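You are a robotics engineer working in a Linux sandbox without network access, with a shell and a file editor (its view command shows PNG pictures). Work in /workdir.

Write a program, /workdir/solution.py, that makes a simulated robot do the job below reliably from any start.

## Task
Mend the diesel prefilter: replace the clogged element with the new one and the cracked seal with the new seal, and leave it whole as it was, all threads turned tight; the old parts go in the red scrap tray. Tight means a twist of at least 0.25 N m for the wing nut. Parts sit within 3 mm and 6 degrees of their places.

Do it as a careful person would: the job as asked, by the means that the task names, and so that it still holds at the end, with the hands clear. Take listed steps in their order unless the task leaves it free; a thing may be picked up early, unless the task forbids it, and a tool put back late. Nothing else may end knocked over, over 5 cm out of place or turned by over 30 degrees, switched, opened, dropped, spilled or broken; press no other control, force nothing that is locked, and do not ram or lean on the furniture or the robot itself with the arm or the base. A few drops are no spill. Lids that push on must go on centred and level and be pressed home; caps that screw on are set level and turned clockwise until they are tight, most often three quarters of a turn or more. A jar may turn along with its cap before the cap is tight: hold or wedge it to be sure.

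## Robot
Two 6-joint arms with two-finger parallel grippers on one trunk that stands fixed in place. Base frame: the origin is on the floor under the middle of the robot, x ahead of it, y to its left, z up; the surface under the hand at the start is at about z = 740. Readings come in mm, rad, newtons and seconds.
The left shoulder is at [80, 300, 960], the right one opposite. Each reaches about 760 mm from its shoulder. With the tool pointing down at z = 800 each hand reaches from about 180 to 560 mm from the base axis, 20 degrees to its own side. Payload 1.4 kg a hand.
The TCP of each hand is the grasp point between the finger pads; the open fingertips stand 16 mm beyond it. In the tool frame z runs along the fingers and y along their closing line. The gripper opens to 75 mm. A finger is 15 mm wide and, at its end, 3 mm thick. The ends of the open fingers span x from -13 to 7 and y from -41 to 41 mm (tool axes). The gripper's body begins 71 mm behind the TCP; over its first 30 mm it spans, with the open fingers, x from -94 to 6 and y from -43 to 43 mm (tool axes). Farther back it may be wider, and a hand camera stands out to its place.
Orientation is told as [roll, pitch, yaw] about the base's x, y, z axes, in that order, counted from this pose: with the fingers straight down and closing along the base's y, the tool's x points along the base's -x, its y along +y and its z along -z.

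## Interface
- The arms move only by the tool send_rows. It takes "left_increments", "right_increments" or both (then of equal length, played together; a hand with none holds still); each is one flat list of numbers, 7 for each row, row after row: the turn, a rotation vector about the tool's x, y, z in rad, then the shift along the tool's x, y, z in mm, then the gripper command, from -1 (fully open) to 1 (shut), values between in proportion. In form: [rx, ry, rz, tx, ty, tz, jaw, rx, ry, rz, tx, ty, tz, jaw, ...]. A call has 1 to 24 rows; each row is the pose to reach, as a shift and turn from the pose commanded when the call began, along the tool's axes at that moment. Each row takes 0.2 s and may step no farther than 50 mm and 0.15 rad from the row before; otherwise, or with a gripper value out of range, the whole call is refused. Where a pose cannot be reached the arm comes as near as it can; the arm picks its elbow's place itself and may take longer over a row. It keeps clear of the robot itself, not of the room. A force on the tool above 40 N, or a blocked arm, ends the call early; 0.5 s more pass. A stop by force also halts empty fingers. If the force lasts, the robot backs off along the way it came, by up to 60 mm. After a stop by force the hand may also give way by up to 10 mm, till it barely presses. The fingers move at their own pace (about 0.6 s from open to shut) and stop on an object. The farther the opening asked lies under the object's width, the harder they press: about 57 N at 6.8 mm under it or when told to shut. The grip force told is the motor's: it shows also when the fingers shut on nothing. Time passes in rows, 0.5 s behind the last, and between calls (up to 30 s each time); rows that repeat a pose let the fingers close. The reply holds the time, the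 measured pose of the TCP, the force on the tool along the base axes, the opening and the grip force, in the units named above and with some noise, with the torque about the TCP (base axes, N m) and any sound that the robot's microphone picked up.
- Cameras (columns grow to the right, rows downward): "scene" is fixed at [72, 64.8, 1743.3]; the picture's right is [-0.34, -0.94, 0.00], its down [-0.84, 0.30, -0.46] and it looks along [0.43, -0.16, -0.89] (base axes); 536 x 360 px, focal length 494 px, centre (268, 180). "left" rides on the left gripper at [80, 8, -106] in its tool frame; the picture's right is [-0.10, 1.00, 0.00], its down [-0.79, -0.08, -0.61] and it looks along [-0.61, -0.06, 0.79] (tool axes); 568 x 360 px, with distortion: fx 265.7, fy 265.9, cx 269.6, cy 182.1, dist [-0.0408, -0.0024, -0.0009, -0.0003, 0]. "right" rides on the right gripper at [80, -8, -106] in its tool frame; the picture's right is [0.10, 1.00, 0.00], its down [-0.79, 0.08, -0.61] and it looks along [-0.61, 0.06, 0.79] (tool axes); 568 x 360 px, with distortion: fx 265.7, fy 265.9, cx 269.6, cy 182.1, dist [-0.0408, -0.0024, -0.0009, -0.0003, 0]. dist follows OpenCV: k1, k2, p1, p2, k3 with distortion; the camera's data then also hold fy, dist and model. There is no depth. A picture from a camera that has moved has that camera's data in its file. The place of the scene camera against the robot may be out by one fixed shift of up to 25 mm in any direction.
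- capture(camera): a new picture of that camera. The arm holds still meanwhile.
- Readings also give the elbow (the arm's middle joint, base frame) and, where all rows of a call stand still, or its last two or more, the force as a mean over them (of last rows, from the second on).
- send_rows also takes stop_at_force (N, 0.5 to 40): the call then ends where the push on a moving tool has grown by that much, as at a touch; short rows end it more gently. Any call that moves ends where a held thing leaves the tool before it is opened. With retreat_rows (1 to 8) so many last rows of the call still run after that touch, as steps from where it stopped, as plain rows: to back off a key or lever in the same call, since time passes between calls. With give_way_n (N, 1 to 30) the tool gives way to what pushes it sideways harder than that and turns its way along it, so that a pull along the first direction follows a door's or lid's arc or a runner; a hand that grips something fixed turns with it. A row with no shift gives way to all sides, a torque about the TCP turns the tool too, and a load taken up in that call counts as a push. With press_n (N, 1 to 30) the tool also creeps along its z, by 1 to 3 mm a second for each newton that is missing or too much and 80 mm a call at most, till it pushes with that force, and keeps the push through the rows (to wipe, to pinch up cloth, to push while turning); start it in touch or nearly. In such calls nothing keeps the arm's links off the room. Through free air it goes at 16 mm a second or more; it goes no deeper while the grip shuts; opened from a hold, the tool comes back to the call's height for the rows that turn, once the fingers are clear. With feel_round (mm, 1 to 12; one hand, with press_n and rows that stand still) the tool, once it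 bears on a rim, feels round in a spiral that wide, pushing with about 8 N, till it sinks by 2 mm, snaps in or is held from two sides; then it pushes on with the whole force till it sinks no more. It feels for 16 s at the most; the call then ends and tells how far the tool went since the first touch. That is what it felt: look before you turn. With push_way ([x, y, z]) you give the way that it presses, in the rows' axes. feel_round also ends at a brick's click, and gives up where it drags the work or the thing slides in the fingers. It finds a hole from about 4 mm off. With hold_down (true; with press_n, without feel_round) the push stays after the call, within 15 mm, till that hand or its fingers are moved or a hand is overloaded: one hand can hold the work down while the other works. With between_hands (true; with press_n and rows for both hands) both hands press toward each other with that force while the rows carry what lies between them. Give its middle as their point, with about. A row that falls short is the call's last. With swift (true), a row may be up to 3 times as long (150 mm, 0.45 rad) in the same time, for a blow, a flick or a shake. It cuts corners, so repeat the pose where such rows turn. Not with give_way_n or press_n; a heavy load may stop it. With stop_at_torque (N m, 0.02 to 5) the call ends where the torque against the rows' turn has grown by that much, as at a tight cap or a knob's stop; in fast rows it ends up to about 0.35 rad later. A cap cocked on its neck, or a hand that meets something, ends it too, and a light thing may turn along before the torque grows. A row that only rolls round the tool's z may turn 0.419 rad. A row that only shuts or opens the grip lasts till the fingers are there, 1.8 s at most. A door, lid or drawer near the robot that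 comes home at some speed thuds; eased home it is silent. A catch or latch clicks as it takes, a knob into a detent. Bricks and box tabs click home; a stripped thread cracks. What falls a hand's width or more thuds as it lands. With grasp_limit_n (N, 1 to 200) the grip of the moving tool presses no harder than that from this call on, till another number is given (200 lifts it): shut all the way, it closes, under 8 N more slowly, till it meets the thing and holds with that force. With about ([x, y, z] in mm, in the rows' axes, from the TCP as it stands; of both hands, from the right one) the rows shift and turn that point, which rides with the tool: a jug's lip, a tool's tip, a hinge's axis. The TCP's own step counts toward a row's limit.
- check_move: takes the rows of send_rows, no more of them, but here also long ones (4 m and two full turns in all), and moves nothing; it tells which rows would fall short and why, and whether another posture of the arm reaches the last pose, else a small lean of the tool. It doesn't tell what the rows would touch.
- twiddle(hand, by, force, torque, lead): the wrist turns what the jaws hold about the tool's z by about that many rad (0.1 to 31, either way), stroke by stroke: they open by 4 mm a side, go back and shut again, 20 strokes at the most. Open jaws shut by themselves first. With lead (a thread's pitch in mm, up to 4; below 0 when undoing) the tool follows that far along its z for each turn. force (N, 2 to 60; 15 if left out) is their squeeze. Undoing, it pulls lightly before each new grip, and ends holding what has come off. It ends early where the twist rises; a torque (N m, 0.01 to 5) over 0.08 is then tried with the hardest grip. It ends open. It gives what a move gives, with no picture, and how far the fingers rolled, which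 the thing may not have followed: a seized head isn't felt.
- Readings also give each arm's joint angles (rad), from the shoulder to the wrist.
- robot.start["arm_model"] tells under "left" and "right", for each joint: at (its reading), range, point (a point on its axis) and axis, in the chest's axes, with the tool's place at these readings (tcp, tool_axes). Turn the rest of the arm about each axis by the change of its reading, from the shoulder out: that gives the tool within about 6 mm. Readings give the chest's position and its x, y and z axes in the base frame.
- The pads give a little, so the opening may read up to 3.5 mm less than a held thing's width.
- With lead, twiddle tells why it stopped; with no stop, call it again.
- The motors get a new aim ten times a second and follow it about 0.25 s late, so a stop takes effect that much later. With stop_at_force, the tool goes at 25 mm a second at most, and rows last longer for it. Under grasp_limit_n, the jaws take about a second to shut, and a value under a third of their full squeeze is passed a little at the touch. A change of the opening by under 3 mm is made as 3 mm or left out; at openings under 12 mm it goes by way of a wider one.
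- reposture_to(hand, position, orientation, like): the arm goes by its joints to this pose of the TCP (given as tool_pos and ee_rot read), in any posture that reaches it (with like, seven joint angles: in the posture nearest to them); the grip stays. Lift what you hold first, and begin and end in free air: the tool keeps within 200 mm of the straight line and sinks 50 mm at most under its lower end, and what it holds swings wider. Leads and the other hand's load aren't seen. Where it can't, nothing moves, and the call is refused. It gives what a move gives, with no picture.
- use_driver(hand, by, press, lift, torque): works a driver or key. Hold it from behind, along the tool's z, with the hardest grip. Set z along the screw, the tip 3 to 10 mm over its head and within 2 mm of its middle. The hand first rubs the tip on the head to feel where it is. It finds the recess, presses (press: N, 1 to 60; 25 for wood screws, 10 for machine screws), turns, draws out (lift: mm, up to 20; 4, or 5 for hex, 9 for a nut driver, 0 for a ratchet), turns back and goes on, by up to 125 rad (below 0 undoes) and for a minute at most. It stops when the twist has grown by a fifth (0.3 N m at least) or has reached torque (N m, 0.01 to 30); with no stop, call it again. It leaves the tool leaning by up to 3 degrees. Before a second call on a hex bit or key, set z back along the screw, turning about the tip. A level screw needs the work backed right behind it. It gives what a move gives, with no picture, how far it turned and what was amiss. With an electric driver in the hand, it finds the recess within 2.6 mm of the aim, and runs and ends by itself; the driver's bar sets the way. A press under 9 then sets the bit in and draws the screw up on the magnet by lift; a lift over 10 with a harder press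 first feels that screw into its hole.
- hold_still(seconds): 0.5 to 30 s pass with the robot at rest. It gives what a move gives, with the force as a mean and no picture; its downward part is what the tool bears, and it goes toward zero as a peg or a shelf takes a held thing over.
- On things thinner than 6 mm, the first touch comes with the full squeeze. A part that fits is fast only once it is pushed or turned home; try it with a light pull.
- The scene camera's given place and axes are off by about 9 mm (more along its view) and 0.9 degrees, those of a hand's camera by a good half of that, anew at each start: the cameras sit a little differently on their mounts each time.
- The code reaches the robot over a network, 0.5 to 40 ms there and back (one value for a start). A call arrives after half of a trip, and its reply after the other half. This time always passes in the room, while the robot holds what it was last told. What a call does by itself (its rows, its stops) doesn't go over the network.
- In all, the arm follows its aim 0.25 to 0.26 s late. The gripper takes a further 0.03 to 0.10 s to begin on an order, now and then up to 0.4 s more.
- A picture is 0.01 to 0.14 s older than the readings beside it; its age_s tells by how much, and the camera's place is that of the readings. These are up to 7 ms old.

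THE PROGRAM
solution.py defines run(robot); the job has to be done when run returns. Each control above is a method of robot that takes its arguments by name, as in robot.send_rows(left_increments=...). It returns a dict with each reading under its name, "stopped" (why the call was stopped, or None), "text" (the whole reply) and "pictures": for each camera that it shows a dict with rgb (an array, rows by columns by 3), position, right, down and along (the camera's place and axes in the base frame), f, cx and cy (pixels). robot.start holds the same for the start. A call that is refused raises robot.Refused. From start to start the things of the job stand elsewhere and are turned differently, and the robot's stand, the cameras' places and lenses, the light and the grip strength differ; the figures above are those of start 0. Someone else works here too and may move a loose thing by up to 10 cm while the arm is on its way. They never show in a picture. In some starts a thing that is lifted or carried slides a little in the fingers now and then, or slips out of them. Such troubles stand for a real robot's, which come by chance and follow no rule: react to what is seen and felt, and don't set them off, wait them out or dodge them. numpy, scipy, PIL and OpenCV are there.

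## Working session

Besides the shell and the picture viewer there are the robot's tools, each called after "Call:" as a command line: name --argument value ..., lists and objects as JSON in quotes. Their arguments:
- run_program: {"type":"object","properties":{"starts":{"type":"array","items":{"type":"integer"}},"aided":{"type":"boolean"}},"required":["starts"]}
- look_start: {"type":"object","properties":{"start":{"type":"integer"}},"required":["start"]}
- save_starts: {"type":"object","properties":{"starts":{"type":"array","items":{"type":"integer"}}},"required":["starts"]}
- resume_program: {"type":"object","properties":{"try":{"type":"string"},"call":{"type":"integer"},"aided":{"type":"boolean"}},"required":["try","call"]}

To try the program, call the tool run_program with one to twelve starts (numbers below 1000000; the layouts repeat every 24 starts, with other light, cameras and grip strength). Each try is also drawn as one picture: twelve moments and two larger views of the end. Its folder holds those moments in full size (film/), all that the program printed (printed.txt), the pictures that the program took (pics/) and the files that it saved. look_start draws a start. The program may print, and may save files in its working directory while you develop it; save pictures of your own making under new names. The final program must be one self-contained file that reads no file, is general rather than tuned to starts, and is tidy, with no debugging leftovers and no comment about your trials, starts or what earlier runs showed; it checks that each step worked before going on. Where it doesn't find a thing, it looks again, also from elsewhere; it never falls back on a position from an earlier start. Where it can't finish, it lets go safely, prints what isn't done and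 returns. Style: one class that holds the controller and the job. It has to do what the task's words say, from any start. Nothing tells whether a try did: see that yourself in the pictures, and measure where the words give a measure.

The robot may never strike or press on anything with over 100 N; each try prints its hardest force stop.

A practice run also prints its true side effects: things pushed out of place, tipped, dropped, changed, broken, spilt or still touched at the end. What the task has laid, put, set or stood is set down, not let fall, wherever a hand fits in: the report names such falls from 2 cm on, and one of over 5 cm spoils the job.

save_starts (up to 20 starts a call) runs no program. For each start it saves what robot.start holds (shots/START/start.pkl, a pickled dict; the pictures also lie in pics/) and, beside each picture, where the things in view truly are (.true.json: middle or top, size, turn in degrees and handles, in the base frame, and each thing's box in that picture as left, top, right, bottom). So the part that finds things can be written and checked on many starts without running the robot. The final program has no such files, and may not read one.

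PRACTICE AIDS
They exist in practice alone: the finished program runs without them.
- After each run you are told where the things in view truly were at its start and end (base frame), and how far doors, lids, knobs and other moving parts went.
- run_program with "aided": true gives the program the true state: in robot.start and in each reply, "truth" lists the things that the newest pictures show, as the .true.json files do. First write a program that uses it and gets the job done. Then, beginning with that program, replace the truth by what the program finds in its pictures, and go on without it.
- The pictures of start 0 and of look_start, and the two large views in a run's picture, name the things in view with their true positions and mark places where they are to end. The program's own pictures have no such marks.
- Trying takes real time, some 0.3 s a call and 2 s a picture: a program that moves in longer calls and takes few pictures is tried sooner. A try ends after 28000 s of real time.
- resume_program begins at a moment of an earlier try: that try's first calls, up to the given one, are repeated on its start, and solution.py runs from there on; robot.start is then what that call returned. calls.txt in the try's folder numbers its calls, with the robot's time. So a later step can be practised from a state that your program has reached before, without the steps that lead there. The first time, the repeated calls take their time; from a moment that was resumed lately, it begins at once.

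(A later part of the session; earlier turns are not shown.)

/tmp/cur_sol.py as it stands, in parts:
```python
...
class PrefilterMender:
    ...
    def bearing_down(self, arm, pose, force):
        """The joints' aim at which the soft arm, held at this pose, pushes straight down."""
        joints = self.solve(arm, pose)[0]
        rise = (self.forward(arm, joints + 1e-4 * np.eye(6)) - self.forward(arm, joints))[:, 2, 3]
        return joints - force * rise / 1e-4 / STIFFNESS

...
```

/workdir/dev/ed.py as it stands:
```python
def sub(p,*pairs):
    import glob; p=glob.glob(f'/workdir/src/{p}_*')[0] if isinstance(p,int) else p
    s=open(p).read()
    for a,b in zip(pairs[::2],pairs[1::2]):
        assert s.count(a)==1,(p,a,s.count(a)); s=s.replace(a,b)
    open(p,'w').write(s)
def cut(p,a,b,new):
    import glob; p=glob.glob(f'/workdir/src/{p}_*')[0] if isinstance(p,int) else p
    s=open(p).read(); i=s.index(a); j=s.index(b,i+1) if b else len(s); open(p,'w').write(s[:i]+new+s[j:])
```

Call:
run_program --starts '[219,220,221,222,223,224]' --aided true

```text
start 219: the program ran to its end; ended at 684 s after 435 calls; force stops 0; side effects: none; picture: runs/069_start219/film.png
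truly, at the start (base frame, mm): new seal middle [270.0, -262.0, 755.0], turned -112.0 degrees; new element middle [286.0, -176.0, 770.0], turned 70.0 degrees; element collar middle [400.0, -100.0, 872.0], turned -90.0 degrees; filter bowl middle [400.0, -100.0, 842.0], turned -90.0 degrees; wing nut middle [400.0, -100.0, 899.0], turned -90.0 degrees; clogged element middle [400.0, -100.0, 833.0], turned -90.0 degrees; cracked seal middle [400.0, -100.0, 793.0], turned -90.0 degrees; scrap top [400.0, 170.0, 744.0], turned -90.0 degrees; red scrap tray middle [400.0, 170.0, 755.0], turned -90.0 degrees; seal rest middle [270.0, -262.0, 746.0], turned -112.0 degrees; leaflet middle [652.0, -167.0, 873.0], turned -74.0 degrees
truly, at the end (base frame, mm): new seal middle [400.0, -100.0, 793.0], turned 177.0 degrees; new element middle [286.0, -176.0, 770.0], turned 70.0 degrees; element collar middle [474.0, -287.0, 749.0], turned -86.0 degrees; filter bowl middle [394.0, -413.0, 786.0], turned -131.0 degrees; wing nut middle [384.0, -280.0, 752.0], turned -25.0 degrees; clogged element middle [384.0, 123.0, 774.0], turned -70.0 degrees; cracked seal middle [398.0, 222.0, 747.0], turned -139.0 degrees; scrap top [400.0, 170.0, 744.0], turned -90.0 degrees; seal rest middle [270.0, -263.0, 746.0], turned -113.0 degrees; leaflet middle [652.0, -167.0, 873.0], turned -74.0 degrees; red scrap tray middle [400.0, 170.0, 755.0], turned -90.0 degrees
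38>17 | 31>18 | 38>the hand has no room rou | scrap 38 True | fit 39 True
t=684 Setback: the new seal hung askew

start 220: the program ran to its end; ended at 808 s after 490 calls; force stops 0; side effects: none; picture: runs/069_start220/film.png
truly, at the start (base frame, mm): new seal middle [246.0, -221.0, 755.0], turned -63.0 degrees; new element middle [356.0, -201.0, 770.0], turned -28.0 degrees; element collar middle [400.0, -100.0, 872.0], turned -90.0 degrees; filter bowl middle [400.0, -100.0, 842.0], turned -90.0 degrees; wing nut middle [400.0, -100.0, 899.0], turned -90.0 degrees; clogged element middle [400.0, -100.0, 833.0], turned -90.0 degrees; cracked seal middle [400.0, -100.0, 793.0], turned -90.0 degrees; scrap top [400.0, 170.0, 744.0], turned -90.0 degrees; red scrap tray middle [400.0, 170.0, 755.0], turned -90.0 degrees; seal rest middle [246.0, -221.0, 746.0], turned -63.0 degrees; leaflet middle [689.0, 24.0, 873.0], turned -98.0 degrees
truly, at the end (base frame, mm): new seal middle [400.0, -100.0, 793.0], turned 147.0 degrees; new element middle [356.0, -201.0, 770.0], turned -28.0 degrees; element collar middle [477.0, -342.0, 749.0], turned -104.0 degrees; filter bowl middle [247.0, -17.0, 786.0], turned 94.0 degrees; wing nut middle [431.0, -284.0, 752.0], turned -89.0 degrees; clogged element middle [404.0, 122.0, 774.0], turned -58.0 degrees; cracked seal middle [402.0, 218.0, 747.0], turned -74.0 degrees; scrap top [400.0, 170.0, 744.0], turned -90.0 degrees; seal rest middle [246.0, -220.0, 746.0], turned -63.0 degrees; red scrap tray middle [400.0, 170.0, 755.0], turned -90.0 degrees; leaflet middle [689.0, 24.0, 873.0], turned -98.0 degrees
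39>18 | 38>12 | 39>the hand has no room rou | scrap 39 True | fit 37 True
t=808 Setback: no hand can get at the old seal | Setback: the new seal hung askew

start 221: the program ran to its end; ended at 610 s after 371 calls; force stops 0; side effects: none; picture: runs/069_start221/film.png
truly, at the start (base frame, mm): new seal middle [394.0, -293.0, 755.0], turned -56.0 degrees; new element middle [473.0, -279.0, 770.0], turned -89.0 degrees; element collar middle [450.0, -150.0, 872.0], turned -90.0 degrees; filter bowl middle [450.0, -150.0, 842.0], turned -90.0 degrees; wing nut middle [450.0, -150.0, 899.0], turned -90.0 degrees; clogged element middle [450.0, -150.0, 833.0], turned -90.0 degrees; cracked seal middle [450.0, -150.0, 793.0], turned -90.0 degrees; scrap top [450.0, 120.0, 744.0], turned -90.0 degrees; seal rest middle [394.0, -293.0, 746.0], turned -56.0 degrees; red scrap tray middle [450.0, 120.0, 755.0], turned -90.0 degrees; leaflet middle [647.0, -279.0, 873.0], turned -82.0 degrees
truly, at the end (base frame, mm): new seal middle [450.0, -150.0, 793.0], turned -1.0 degrees; new element middle [473.0, -279.0, 770.0], turned -89.0 degrees; element collar middle [289.0, -131.0, 749.0], turned 106.0 degrees; filter bowl middle [448.0, -445.0, 786.0], turned 16.0 degrees; wing nut middle [302.0, -43.0, 752.0], turned -13.0 degrees; clogged element middle [434.0, 74.0, 774.0], turned 151.0 degrees; cracked seal middle [436.0, 151.0, 747.0], turned -97.0 degrees; scrap top [450.0, 120.0, 744.0], turned -90.0 degrees; seal rest middle [394.0, -293.0, 746.0], turned -56.0 degrees; leaflet middle [647.0, -279.0, 873.0], turned -82.0 degrees; red scrap tray middle [450.0, 120.0, 755.0], turned -90.0 degrees
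39>the hand has no room rou | 39>the hand has no room rou | 39>the hand has no room rou | scrap 39 True | fit 32 True
t=610 Setback: the old seal has slipped out of the fingers

start 222: the program ran to its end; ended at 707 s after 431 calls; force stops 0; side effects: none; picture: runs/069_start222/film.png
truly, at the start (base frame, mm): new seal middle [303.0, -242.0, 755.0], turned -121.0 degrees; new element middle [426.0, -324.0, 770.0], turned 15.0 degrees; element collar middle [400.0, -150.0, 872.0], turned -90.0 degrees; filter bowl middle [400.0, -150.0, 842.0], turned -90.0 degrees; wing nut middle [400.0, -150.0, 899.0], turned -90.0 degrees; clogged element middle [400.0, -150.0, 833.0], turned -90.0 degrees; cracked seal middle [400.0, -150.0, 793.0], turned -90.0 degrees; scrap top [400.0, 120.0, 744.0], turned -90.0 degrees; seal rest middle [303.0, -242.0, 746.0], turned -121.0 degrees; red scrap tray middle [400.0, 120.0, 755.0], turned -90.0 degrees; leaflet middle [677.0, -70.0, 873.0], turned -93.0 degrees
truly, at the end (base frame, mm): new seal middle [400.0, -150.0, 793.0], turned -81.0 degrees; new element middle [426.0, -324.0, 770.0], turned 15.0 degrees; element collar middle [447.0, -449.0, 749.0], turned 29.0 degrees; filter bowl middle [298.0, -398.0, 786.0], turned -91.0 degrees; wing nut middle [271.0, -13.0, 752.0], turned -16.0 degrees; clogged element middle [403.0, 70.0, 774.0], turned -77.0 degrees; cracked seal middle [386.0, 146.0, 747.0], turned 179.0 degrees; scrap top [400.0, 120.0, 744.0], turned -90.0 degrees; seal rest middle [305.0, -245.0, 746.0], turned -125.0 degrees; leaflet middle [677.0, -70.0, 873.0], turned -93.0 degrees; red scrap tray middle [400.0, 120.0, 755.0], turned -90.0 degrees
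38>15 | 37>7 | 39>the hand has no room rou | scrap 39 True | fit 28 True
t=706 Setback: the new seal hung askew

start 223: the program ran to its end; ended at 731 s after 453 calls; force stops 0; side effects: none; picture: runs/069_start223/film.png
truly, at the start (base frame, mm): new seal middle [263.0, -232.0, 755.0], turned -75.0 degrees; new element middle [537.0, -311.0, 770.0], turned 70.0 degrees; element collar middle [450.0, -150.0, 872.0], turned -90.0 degrees; filter bowl middle [450.0, -150.0, 842.0], turned -90.0 degrees; wing nut middle [450.0, -150.0, 899.0], turned -90.0 degrees; clogged element middle [450.0, -150.0, 833.0], turned -90.0 degrees; cracked seal middle [450.0, -150.0, 793.0], turned -90.0 degrees; scrap top [450.0, 120.0, 744.0], turned -90.0 degrees; seal rest middle [263.0, -232.0, 746.0], turned -75.0 degrees; red scrap tray middle [450.0, 120.0, 755.0], turned -90.0 degrees; leaflet middle [721.0, -115.0, 873.0], turned -91.0 degrees
truly, at the end (base frame, mm): new seal middle [450.0, -150.0, 793.0], turned -12.0 degrees; new element middle [537.0, -311.0, 770.0], turned 70.0 degrees; element collar middle [298.0, -26.0, 749.0], turned -29.0 degrees; filter bowl middle [396.0, -356.0, 786.0], turned 31.0 degrees; wing nut middle [301.0, -133.0, 752.0], turned 17.0 degrees; clogged element middle [434.0, 75.0, 774.0], turned 77.0 degrees; cracked seal middle [438.0, 173.0, 747.0], turned 87.0 degrees; scrap top [450.0, 120.0, 744.0], turned -90.0 degrees; seal rest middle [263.0, -232.0, 746.0], turned -75.0 degrees; leaflet middle [721.0, -115.0, 873.0], turned -91.0 degrees; red scrap tray middle [450.0, 120.0, 755.0], turned -90.0 degrees
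39>12 | 39>the hand has no room rou | 39>the hand has no room rou | scrap 39 True | fit 39 True
t=731

start 224: the program ran to its end; ended at 855 s after 538 calls; force stops 0; side effects: none; picture: runs/069_start224/film.png
truly, at the start (base frame, mm): new seal middle [288.0, -197.0, 755.0], turned -93.0 degrees; new element middle [544.0, -343.0, 770.0], turned -120.0 degrees; element collar middle [450.0, -50.0, 872.0], turned -90.0 degrees; filter bowl middle [450.0, -50.0, 842.0], turned -90.0 degrees; wing nut middle [450.0, -50.0, 899.0], turned -90.0 degrees; clogged element middle [450.0, -50.0, 833.0], turned -90.0 degrees; cracked seal middle [450.0, -50.0, 793.0], turned -90.0 degrees; scrap top [450.0, 220.0, 744.0], turned -90.0 degrees; red scrap tray middle [450.0, 220.0, 755.0], turned -90.0 degrees; seal rest middle [288.0, -197.0, 746.0], turned -93.0 degrees; leaflet middle [744.0, 29.0, 873.0], turned -100.0 degrees
truly, at the end (base frame, mm): new seal middle [450.0, -50.0, 793.0], turned 67.0 degrees; new element middle [544.0, -343.0, 770.0], turned -120.0 degrees; element collar middle [281.0, 33.0, 749.0], turned -48.0 degrees; filter bowl middle [433.0, -250.0, 786.0], turned -138.0 degrees; wing nut middle [291.0, -44.0, 752.0], turned -3.0 degrees; clogged element middle [459.0, 265.0, 774.0], turned -18.0 degrees; cracked seal middle [453.0, 197.0, 747.0], turned -129.0 degrees; scrap top [450.0, 220.0, 744.0], turned -90.0 degrees; seal rest middle [287.0, -197.0, 746.0], turned -91.0 degrees; red scrap tray middle [450.0, 220.0, 755.0], turned -90.0 degrees; leaflet middle [744.0, 29.0, 873.0], turned -100.0 degrees
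39>9 | 39>16 | 39>30 | scrap 30 True | fit 35 True
t=855 Setback: the fingers did not get hold of the old seal
```

```bash
cd /workdir/dev; python3 -c "
from ed import *
sub(70,'bearing_down(arm, flat, 7)','bearing_down(arm, flat, 11)')"; cp -r ../src ../src_069; timeout 570 ./dryall 1; ./mk full.py
```

```text
0 663s 316 bowl:r0/4 coll:r0/3 olde:r0/7 olds:l5/17 news:r7/3 newe:r0/4 coll:r0/2 bowl:r0/2 nut:r0/2
1 674s 317 bowl:r0/5 coll:r0/4 olde:l0/7 olds:r5/15 news:r7/3 newe:r0/4 coll:r0/2 bowl:r0/2 nut:r0/2
2 655s 310 bowl:l0/5 coll:l0/4 olde:l0/6 olds:l22/16 news:l7/2 newe:l0/4 coll:l0/2 bowl:l0/3 nut:l0/3
3 664s 317 bowl:r0/5 coll:r0/4 olde:r0/6 olds:l5/15 news:r7/3 newe:r0/4 coll:r0/2 bowl:r0/2 nut:r0/2
4 644s 311 bowl:r0/4 coll:r0/3 olde:r0/6 olds:r5/15 news:r0/6 newe:r0/3 coll:r0/2 bowl:r0/2 nut:r0/2
5 677s 317 bowl:r0/4 coll:r0/3 olde:r0/7 olds:l5/15 news:r0/4 newe:r0/3 coll:r0/2 bowl:r0/2 nut:r0/2
6 674s 316 bowl:r0/4 coll:r0/4 olde:r0/5 olds:r5/15 news:l7/4 newe:r0/3 coll:r0/2 bowl:r0/2 nut:r0/2
7 652s 310 bowl:r0/4 coll:r0/3 olde:r0/6 olds:r5/16 news:r0/3 newe:r0/4 coll:r0/2 bowl:r0/2 nut:r0/2
8 679s 317 bowl:r0/5 coll:r0/4 olde:l0/8 olds:l22/16 news:l2/5 newe:r0/4 coll:r0/2 bowl:r0/3 nut:r0/3
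9 674s 317 bowl:r0/5 coll:r0/4 olde:l4/12 olds:l22/16 news:r0/4 newe:r0/4 coll:r0/2 bowl:r0/3 nut:r1/4
10 664s 315 bowl:r0/4 coll:r0/5 olde:r0/5 olds:r5/15 news:r7/3 newe:r0/4 coll:r0/2 bowl:r0/2 nut:r0/2
11 671s 319 bowl:r0/5 coll:r0/4 olde:r4/11 olds:r5/17 news:r7/2 newe:r0/5 coll:r0/2 bowl:r0/3 nut:r0/2
12 643s 311 bowl:r0/4 coll:r0/4 olde:r0/6 olds:r5/15 news:r0/2 newe:r0/4 coll:r0/2 bowl:r0/2 nut:r0/2
13 640s 312 bowl:l0/9 coll:l0/5 olde:l0/6 olds:l5/16 news:l0/2 newe:l0/4 coll:l0/2 bowl:l0/3 nut:l0/2
14 662s 313 bowl:l0/7 coll:l0/4 olde:l0/6 olds:l22/16 news:r7/3 newe:l0/5 coll:l0/2 bowl:l0/4 nut:l0/3
15 646s 311 bowl:l0/9 coll:l0/5 olde:l0/6 olds:l5/16 news:l7/2 newe:l0/4 coll:l0/2 bowl:l0/2 nut:l0/4
16 657s 315 bowl:r0/5 coll:r0/4 olde:r0/6 olds:l5/15 news:r0/3 newe:r0/4 coll:r0/2 bowl:r0/2 nut:r1/4
17 664s 314 bowl:l0/5 coll:l0/4 olde:l0/6 olds:l22/15 news:l7/3 newe:r4/10 coll:l0/3 bowl:l0/3 nut:l1/7
18 682s 319 bowl:r0/5 coll:r0/4 olde:r0/6 olds:l5/15 news:r1/6 newe:r0/4 coll:r0/2 bowl:r0/2 nut:r0/3
19 657s 314 bowl:r0/4 coll:r0/4 olde:r0/5 olds:r5/15 news:r0/4 newe:r0/3 coll:r0/2 bowl:r0/2 nut:r0/2
20 649s 310 bowl:l0/6 coll:l0/5 olde:l0/5 olds:l22/15 news:l7/2 newe:l0/5 coll:l0/2 bowl:l0/2 nut:l1/4
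21 667s 317 bowl:r0/5 coll:r0/4 olde:l4/12 olds:l22/16 news:r7/3 newe:r0/5 coll:r0/2 bowl:r0/3 nut:r0/3
22 655s 313 bowl:l0/9 coll:l0/5 olde:l0/6 olds:l5/16 news:r9/6 newe:l0/4 coll:l0/2 bowl:l0/2 nut:l1/5
23 683s 319 bowl:r0/4 coll:r0/4 olde:l0/7 olds:r5/15 news:r0/4 newe:r0/4 coll:r0/2 bowl:r0/2 nut:r0/2
```

```bash
cd /workdir && wc -l src/*.py && cat src/27_grips.py
```

```text
    94 src/10_head.py
   138 src/20_shapes.py
   238 src/25_parts.py
    87 src/27_grips.py
   268 src/30_class.py
   279 src/40_vision.py
   241 src/45_find.py
   266 src/50_plan.py
   209 src/60_handle.py
   335 src/70_job.py
     4 src/90_run.py
  2159 total


# ---------------------------------------------------------------- the grips

@dataclass
class Grip:
    """A way to hold a part: the tool's pose in the part's axes, and how the fingers are set.

    In a backed grip the fingertips ride on what the part lies on. A makeshift grip only serves
    to stand a fallen part up, or to bring it to where there is more room.
    """

    tool: np.ndarray
    gape: float
    width: float
    force: float
    cost: float = 0.0
    backed: bool = False
    makeshift: bool = False


def across(height, pad, tilts, *fingers, heading=0.0, makeshift=False, backed=False):
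    """Grips across a part, with a point of the pads on its axis at this height."""
    return [Grip(tool_pose(height * Z, heading, tilt) @ shifted(np.negative(pad)), *fingers,
                 0 if makeshift else 8 * abs(tilt + 0.3), backed, makeshift) for tilt in tilts]


def by_the_ends(length, depth):
    """Grips on the two ends of a part that lies on its side."""
    return [Grip(shifted(length / 2 * Z) @ turned(Y, -np.pi / 2) @ tool_pose(-depth * Z, heading),
                 min(length + 20, OPEN), length, 20, makeshift=True)
            for heading in (np.pi / 2, -np.pi / 2)]


def by_the_wall(*leans):
    """Grips on a ring's wall: leaning outward, or upright where the ring is backed from below."""
    grips = []
    for heading in (np.pi / 2, -np.pi / 2):
        for outward, (cost, tilt) in product(leans, enumerate((0, -0.3, 0.25, -0.5, 0.5))):
            leaning = WALL @ turned(Y, -outward) @ tool_pose([0, 0, 0], heading, tilt) @ shifted([1, 0, -11])
            grips.append(Grip(leaning, 17, 7.5, 25, cost + 60 * (outward - leans[0])))
        for tilt in (-0.38, -0.48):
            upright = WALL @ tool_pose([0, 0, 0], heading, tilt) @ shifted([3.5, 0, -14])
            grips.append(Grip(upright, 18, 6.3, 25, 3, backed=True))
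    return grips


BEAM_FRONT, BEAM_TOP, MAST, OTHER_ARM = 150.0, 865.0, 80.0, 285.0
NUT_GAPE, NUT_SPAN, NUT_PINCH, NUT_SQUEEZE = 57, 44.8, 41, 38
STROKE = np.pi + 0.015  # half a turn, and the wrist's lost motion
ASKEW, FORK = 0.4, 10
WALL = shifted([-SEAL_RADIUS, 0, 3])
SPINS = np.arange(24) * np.pi / 12
TILTS = (-0.3, -0.1, 0.1, 0.3, 0.55, 0.8)
SIDE_TILTS = (0.9, 1.05, 1.2, 1.35, 1.57, 1.9, -0.6, -0.8, -1.05, -1.3, -1.57, -1.9)
ELEMENT_GRIPS = (across(46, (-2, 0, 5), TILTS, 60, 39.5, 20) + by_the_ends(60, -5)
                 + across(46, (-2, 0, 5), SIDE_TILTS, 60, 39.5, 20, makeshift=True))
GRIPS = {
    "nut": (across(16.5, (-2, 0, 5), TILTS, 58, NUT_SPAN, 30) + by_the_ends(14, -10)
            + across(16.5, (-3, 0, 7.5), SIDE_TILTS, 58, 44.2, 20, makeshift=True, backed=True)
            + across(8, (-1, 0, 11), TILTS, 40, 17.3, 20, heading=np.pi / 2, makeshift=True)),
    "bowl": (across(72, (-2, 0, 5), TILTS, OPEN, 54.6, 25)
             + across(72, (-2, 0, 5), SIDE_TILTS, OPEN, 54.6, 25, makeshift=True)
             + across(45, (-2, 0, 5), (1.3, -1.3), OPEN, 54.6, 25, makeshift=True)
             + across(22, (-2, 0, 5), (1.8, -1.8), OPEN, 54.6, 25, makeshift=True)),
    "collar": (across(13, (-1, 0, 11), TILTS, 45, 22.8, 20)
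               + across(13, (-1, 0, 11), (1.3, 1.42, 1.57), 45, 22.8, 20, makeshift=True)
               + across(1.5, (-1, 0, 10), (1.9, -1.9, 2.55, 2.8), 50, 33, 15, makeshift=True)),
    "old element": ELEMENT_GRIPS,
    "new element": ELEMENT_GRIPS,
    "old seal": by_the_wall(0.42, 0.5, 0.65),
    "new seal": by_the_wall(0.65),
}
# On the way down the stud: at which heights of its foot a part meets a narrow spot, and with
# which of its own heights; then the height at which it is let go.
GATES = {
    "new seal": ([(66, 0)], 63.5),
    "new element": ([(STUD_TOP, 0)], SEATS["new element"]),
    "collar": ([(STUD_TOP, 0)], SEATS["collar"]),
    "bowl": ([(125, 0), (75, 86)], SEATS["bowl"]),
    "nut": ([(STUD_TOP, 0)], NUT_FREE),
}


class Setback(Exception):
    """A step did not work out and has to be done again."""
```

```bash
cd /workdir && cat src/25_parts.py
```

```text
# ---------------------------------------------------------------- the gripper

FINGER_OUTLINE = np.array([
    (6.4, 20.5, -46), (6.1, 13.3, -28), (5.2, 7.3, -11), (5.2, 5.5, 0), (5.05, 2.7, 15.5),
    (4.5, 1.6, 16), (4.5, 0.25, 16), (-6.5, 0.25, 15.8), (-15.7, 0.1, 5), (-28.6, 0.75, -10),
    (-48.3, 2.1, -32)])


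def finger_edges(opening):
    edges = []
    for side in (1, -1):
        outline = (FINGER_OUTLINE + Y * opening / 2) * (1, side, 1)
        edges += [line(a, b, 4, side * BRIGHTER) for a, b in zip(outline, outline[1:])]
    return np.concatenate(edges)


def gripper_balls(opening):
    """Balls (x, y, z, radius) in the tool's axes that stand for fingers, rail, camera and wrist.

    The first is the wrist's motor, which does not turn with the tool and is placed later.
    The radii at the fingertips are negative, since they may touch lightly.
    """
    front, back = FINGER_OUTLINE[:5], FINGER_OUTLINE[:6:-1]
    finger = []
    for z in (16, 12, 7, 1, -6, -14, -22, -30, -38, -46):
        last, first = np.interp(z, front[:, 2], front[:, 0]), np.interp(z, back[:, 2], back[:, 0])
        first -= max(0, back[0, 2] - z)
        thickness = np.interp(z, front[:, 2], front[:, 1])
        for share in np.linspace(0, 1, int((last - first) / 11) + 2):
            x = first + share * (last - first)
            finger += [(x, opening / 2, z), (x, opening / 2 + thickness * (0.5 + share / 2), z)]
    half = max(58, opening / 2 + 31)
    points = np.r_[finger, np.multiply(finger, (1, -1, 1)),
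                   grid([-94, 7], np.linspace(-half, half, 13), [-55, -72, -90]),
                   grid(np.linspace(-83, -4, 7), [-half, half], [-55, -72, -90])]
    return np.r_[[(-45, 0, -165, 42)], np.c_[points, np.interp(points[:, 2], (0, 12), (0, -2))],
                 grid(np.linspace(-87, 0, 8), np.linspace(7 - half, half - 7, 10), [-62], [7]),
                 grid([-45], [0], [-110, -140], [32]), grid([-45], [0], [-180, -220], [45]),
                 grid([5, 25, 45, 65], [-10, 10], [-123], [7]), grid([85], [-14, 14], [-120], [20])]


# ---------------------------------------------------------------- the things
# Each thing's origin is in the middle of its foot, with z up as it stands in the filter.

SEAL_RADIUS = 26.0
SPIGOT_TOP, STUD_TOP, TRAY_FLOOR = 63.0, 161.0, 4.0
PITCH, NUT_FREE = 1.25, 155.5
WING = np.array([(9.5, 3.6), (14.5, 4.6), (22.4, 12), (21.5, 22.3), (14.7, 22.4), (9.5, 14.8)])
SEATS = {"old seal": 50, "new seal": 50, "old element": 63, "new element": 63,
         "collar": 123, "bowl": 56, "nut": 148}
RINGS = ("old seal", "new seal")


@dataclass
class Shape:
    """What a thing looks like, what room it takes, and how it can lie on the bench.

    It stands up by itself from the steady tilt, and looks the same after a turn by its symmetry.
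    A search tries it at these strides, with its middle within the hollow of its colour.
    Its apparent size tells its distance only to within the size error.
    """

    edges: Callable
    patches: list
    colour: int
    middle: tuple
    cylinders: list = ()
    boxes: list = ()
    rests: list = (np.eye(4),)
    steady: float = 0.35
    symmetry: float = 0.0
    stride: float = 6.0
    yaw_stride: float = 0.25
    hollow: float = 8.0
    size_error: float = 0.015
    side_patches: list = ()

    def __post_init__(self):
        self.side_patches = np.concatenate(self.side_patches or self.patches)
        self.patches = np.concatenate(self.patches)
        self.hulls = [np.concatenate([circle(radius, height, 4 * int(radius / 6 + 1), (x, y))
                                      for height in (foot, top)])
                      for x, y, radius, foot, top in self.cylinders]
        self.hulls += [carry(middle, grid(*zip(-half, half))) for middle, half in self.boxes]
        self.shell = np.concatenate(self.hulls)
        self.bounds = self.shell.min(0), self.shell.max(0)

    def looks(self, pose):
        """The patches for a pose: on its side, a thing's metal ends mirror the bench."""
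        return self.side_patches if lean(pose) > 0.9 else self.patches


def head_edges(eye):
    washers = [rim(7.95, 10, 10, -BRIGHTER, centre) for centre in product((-37, 37), (-62, 62))]
    return np.concatenate([
        slab((-49.5, -74.55, 3.2), (49.5, 74.55, 7.4), eye, 5, WARMER),
        slab((-47.95, -45.1, 9.1), (-36.15, 45.1, 9.1), eye, 3.9, -BRIGHTER),
        rim(33.6, 34, 16, ANY), *washers])


def nut_edges(eye):
    hub = drum(8.85, 0.6, 13.8, eye, PALER)
    edges = [hub[np.abs(hub[:, 0]) > 4], bore(4.4, 0, 13.8, eye, BRIGHTER)]
    for side in (1, -1):
        corners = np.c_[np.zeros(len(WING)), WING * (side, 1)]
        for start, end in zip(corners, corners[1:]):
            in_view = side * np.cross(end - start, X) @ (eye - start) > 0
            face = 2.1 * X * np.sign(eye[0]) * (-1 if in_view else 1)
            edge = line(start + face, end + face, int(np.linalg.norm(end - start) / 2), PALER)
            edges.append(around(edge, corners.mean(0), eye))
    return np.concatenate(edges)


def collar_edges(eye):
    return np.r_[drum(16.95, 0.9, 2.7, eye, ANY), drum(11.6, 3, 19, eye, ANY),
                 bore(6.3, 0, 19, eye, BRIGHTER)]


def bowl_edges(eye):
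    top, hole = rim(27.4, 91.7, 48, ANY), bore(4.6, 89, 92, eye, ANY)
    steepness = unit(eye - 92 * Z)[2]
    if steepness > 0.78:
        return np.r_[top, hole]
    cap = np.r_[drum(27.75, 83, 91.8, eye, ANY), hole]
    if steepness > 0.45:
        return np.r_[cap, top[top[:, :2] @ unit(eye[:2]) > 12]]
    wall, joint = drum(27.3, 0, 80, eye, PALER), top if steepness > 0 else rim(27.6, 83, 48, ANY)
    return np.r_[cap, wall[wall[:, 2] < 80], joint[joint[:, :2] @ unit(eye[:2]) > 12]]


def leaflet_edges(eye):
    left, right = carry(LEAFLET_FACE, [(0, 210, 0), (0, 210, 200), (0, -210, 0), (0, -210, 200)]
                        ).reshape(2, 2, 3)
    return np.r_[line(left[1], left[0], 12, -PALER), line(left[0], right[0], 40, -PALER),
                 line(right[0], right[1], 12, -PALER)]


def lying(height, middle, pitch=np.pi / 2, roll=0.0):
    """The pose of a thing that has fallen over, with the middle of its axis at this height."""
    return frame(pitch * Y, height * Z) @ frame(roll * Z, -middle * Z)


def element_edges(eye):
    caps, pleats = (drum(radius, 0.3, 59.7, eye, ANY) for radius in (20.3, 19.85))
    end = rim(20.25, 59.5 if eye[2] > 30 else 0.5, 40, ANY)
    return np.r_[caps[caps[:, 5] == 0], pleats[pleats[:, 5] != 0], bore(6.4, 0, 60, eye, BRIGHTER),
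                 end[end[:, :2] @ unit(eye[:2]) > 9]]


def element(pleats, caps):
    return Shape(
        element_edges,
        [*caps, mantle(20, (9, 30, 51), pleats, 2), mantle(26, (10, 30, 50), pleats, -3, BESIDE),
         patch([(0, 0, -9), (0, 0, 69)], pleats, -0.4, [-Z, Z], BESIDE)],
        pleats, (0, 0, 30), cylinders=[(0, 0, 20.3, 0, 60)], rests=[np.eye(4), lying(20.3, 30)],
        side_patches=[mantle(20, (7, 30, 53), pleats, 4), mantle(25, (5, 30, 55), pleats, -2, BESIDE),
                      mantle(20, (-4, 64), pleats, -2, SQUARELY)])


def seal(colour, change, sparse, rests):
    return Shape(
        lambda eye: hoop(SEAL_RADIUS, 3, 3, eye, change, sparse),
        [patch(circle(SEAL_RADIUS, 3, 24), colour, 2), patch(circle(15, 3, 8), colour, -0.5),
         patch(circle(35, 3, 12), colour, -0.5)],
        colour, (0, 0, 3), cylinders=[(*at[:2], 3, 0.5, 5.5) for at in circle(SEAL_RADIUS, 0, 20)],
        rests=rests, stride=4, hollow=26)


LEAFLET_FACE = frame(30 * DEGREE * Y, -96 * X)
BARE_BENCH = patch(np.r_[circle(15, 0, 4), circle(45, 0, 8)], WOOD, 1)
TRAY_RIM = slab((-63.5, -93.3, 30), (63.5, 93.3, 30), Z, 30, ANY)
TRAY_OUTWARD = np.cross(TRAY_RIM[:, 3:6], Z)
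SHAPES = {
    "head": Shape(
        head_edges,
        [patch(grid([-2, 2], [-68, -63], [23]), BLUE, 2, unit(0.6 * Z - Y)),
         patch(grid([-2, 2], [63, 68], [23]), RED, 2, unit(0.6 * Z + Y)),
         patch(grid([-42], [-42, 42], [9]), WHITE, 0.5),
         patch(grid([-44, -30, 22, 44], [-69, -50, 50, 69], [8]), GREY, 3),
         patch(grid([-58, 58], [-66, -40, 40, 66], [4]), WOOD, 1.5),
         patch(grid([-42, -25, 25, 42], [-83, 83], [4]), WOOD, 1.5)],
        GREY, (0, 0, 4), symmetry=2 * np.pi, stride=9, hollow=15, boxes=[box((-50, -75, 0), (50, 75, 9))],
        cylinders=[(0, 0, 33.6, 8, 34), (0, 0, 27, 34, 50), (0, 0, 25.5, 50, 57.5),
                   (0, 0, 22, 50, SPIGOT_TOP), (0, 0, 5.5, SPIGOT_TOP, 135), (0, 0, 4, 135, STUD_TOP)]
        + [(0, y, 9.5, 12, 30) for y in (-66, -54, -41, 41, 54, 66)]),
    "nut": Shape(
        nut_edges,
        [patch(grid([0], [-19, -14, 14, 19], [12, 18]), YELLOW, 2), mantle(8, [6], YELLOW, 2),
         patch(grid([0], [-29, 29], [8, 18]), YELLOW, -0.8), mantle(15, [2], YELLOW, -1, BESIDE),
         patch(grid([-16, 16], [-19, 19], [14]), YELLOW, -0.8)],
        YELLOW, (0, 0, 7), symmetry=np.pi, stride=4, size_error=0.04,
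        rests=[np.eye(4), lying(9, 7, roll=0.3), lying(9, 7, roll=-0.3), lying(11.8, 7, 2.23)], steady=0.5,
        cylinders=[(0, 0, 9.3, 0, 14)] + [(0, y, 2.5, 8, 23) for y in (-20, -16, -12, 12, 16, 20)]),
    "collar": Shape(
        collar_edges,
        [patch(circle(9.5, 18, 8), WHITE, 1, Z), patch(circle(14, 2, 10), GREY, 1),
         patch(circle(9.5, 16, 8), GREY, 1, -Z), patch([0, 0, 19], WHITE, -0.2, Z),
         patch(circle(23, -2, 12), GREY, -1.5), mantle(17, [16], GREY, -1, BESIDE)],
        GREY, (0, 0, 7), cylinders=[(0, 0, 17, 0, 3), (0, 0, 12, 3, 19)], stride=4,
        rests=[np.eye(4), lying(15, 7, 1.87), lying(12, 7, np.pi)], steady=0.8, yaw_stride=0.4),
    "bowl": Shape(
        bowl_edges,
        [lid(29, 89, GREY, 2), mantle(27, [87], GREY, 0.5), mantle(27, (20, 60), GREY, -0.5)],
        GREY, (0, 0, 86), cylinders=[(0, 0, 27.8, 0, 92)], rests=[np.eye(4), lying(27.6, 46)],
        stride=5, yaw_stride=0.16, hollow=26,
        side_patches=[mantle(27.5, [87.5], GREY, 3, SQUARELY), mantle(35, [87], GREY, -1.5, BESIDE),
                      mantle(23, (6, 25, 45), AMBER, 2.5, BESIDE),
                      mantle(34, (6, 25, 45), AMBER, -1, BESIDE),
                      patch(circle(15, 125, 6), GREY, -1), mantle(24, (25, 50), GREY, -0.5, BESIDE)]),
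    "old element": element(BLACK, [patch(circle(14, 60, 8), BLACK, -1, Z),
                                   patch(circle(2, 60, 3), BLACK, 0.4, Z)]),
    "new element": element(YELLOW, [lid(20, 60, GREY, 1)]),
    "old seal": seal(CHARCOAL, MORE_RED, 3, [np.eye(4)]),
    "new seal": seal(GREEN, REDDER, 1, [np.eye(4), shifted(12 * Z)]),
    "rest": Shape(
        lambda eye: slab((-15.8, -39.8, 12), (15.8, 39.8, 12), eye, 3, -BRIGHTER),
        [patch(grid([-10, 10], [-35, 0, 35], [12]), WOOD, 1)],
        WOOD, (0, 0, 12), symmetry=np.pi, boxes=[box((-16, -40, 0), (16, 40, 12))]),
    "tray": Shape(
        lambda eye: slab((-63.5, -93.3, 0), (63.5, 93.3, 30), eye, 9, -REDDER, taper=4),
        [patch(TRAY_RIM[:, :3] - 6 * TRAY_OUTWARD - 6 * Z, RED, 2),
         patch(TRAY_RIM[:, :3] + 6 * TRAY_OUTWARD, RED, -1.5, -TRAY_OUTWARD),
         patch(TRAY_RIM[:, :3] + 6 * TRAY_OUTWARD - 30 * Z, RED, -1.5, TRAY_OUTWARD)],
        RED, (0, 0, 4), symmetry=np.pi, stride=9, yaw_stride=0.15,
        boxes=[box((-65, -95, -10), (65, 95, 4)), box((-69, -99, 0), (-58, 99, 32)),
               box((58, -99, 0), (69, 99, 32)), box((-69, -99, 0), (69, -88, 32)),
               box((-69, 88, 0), (69, 99, 32))]),
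    "leaflet": Shape(
        leaflet_edges,
        [patch(carry(LEAFLET_FACE, grid([0], np.linspace(-204, 204, 12), [6, 130])), GREY, 2),
         patch(carry(LEAFLET_FACE, grid([0], [-204, 204], [30, 60, 90])), WHITE, 1),
         patch(carry(LEAFLET_FACE, grid([0], [-222, 222], [40, 70, 100])), WHITE, -1),
         patch(grid([-106], np.linspace(-200, 200, 12), [0]), WOOD, 1.5)],
        GREY, (-60, 0, 62), symmetry=2 * np.pi, stride=16,
        boxes=[box((0, -210, 0), (200, 210, 306), LEAFLET_FACE)]),
}
```

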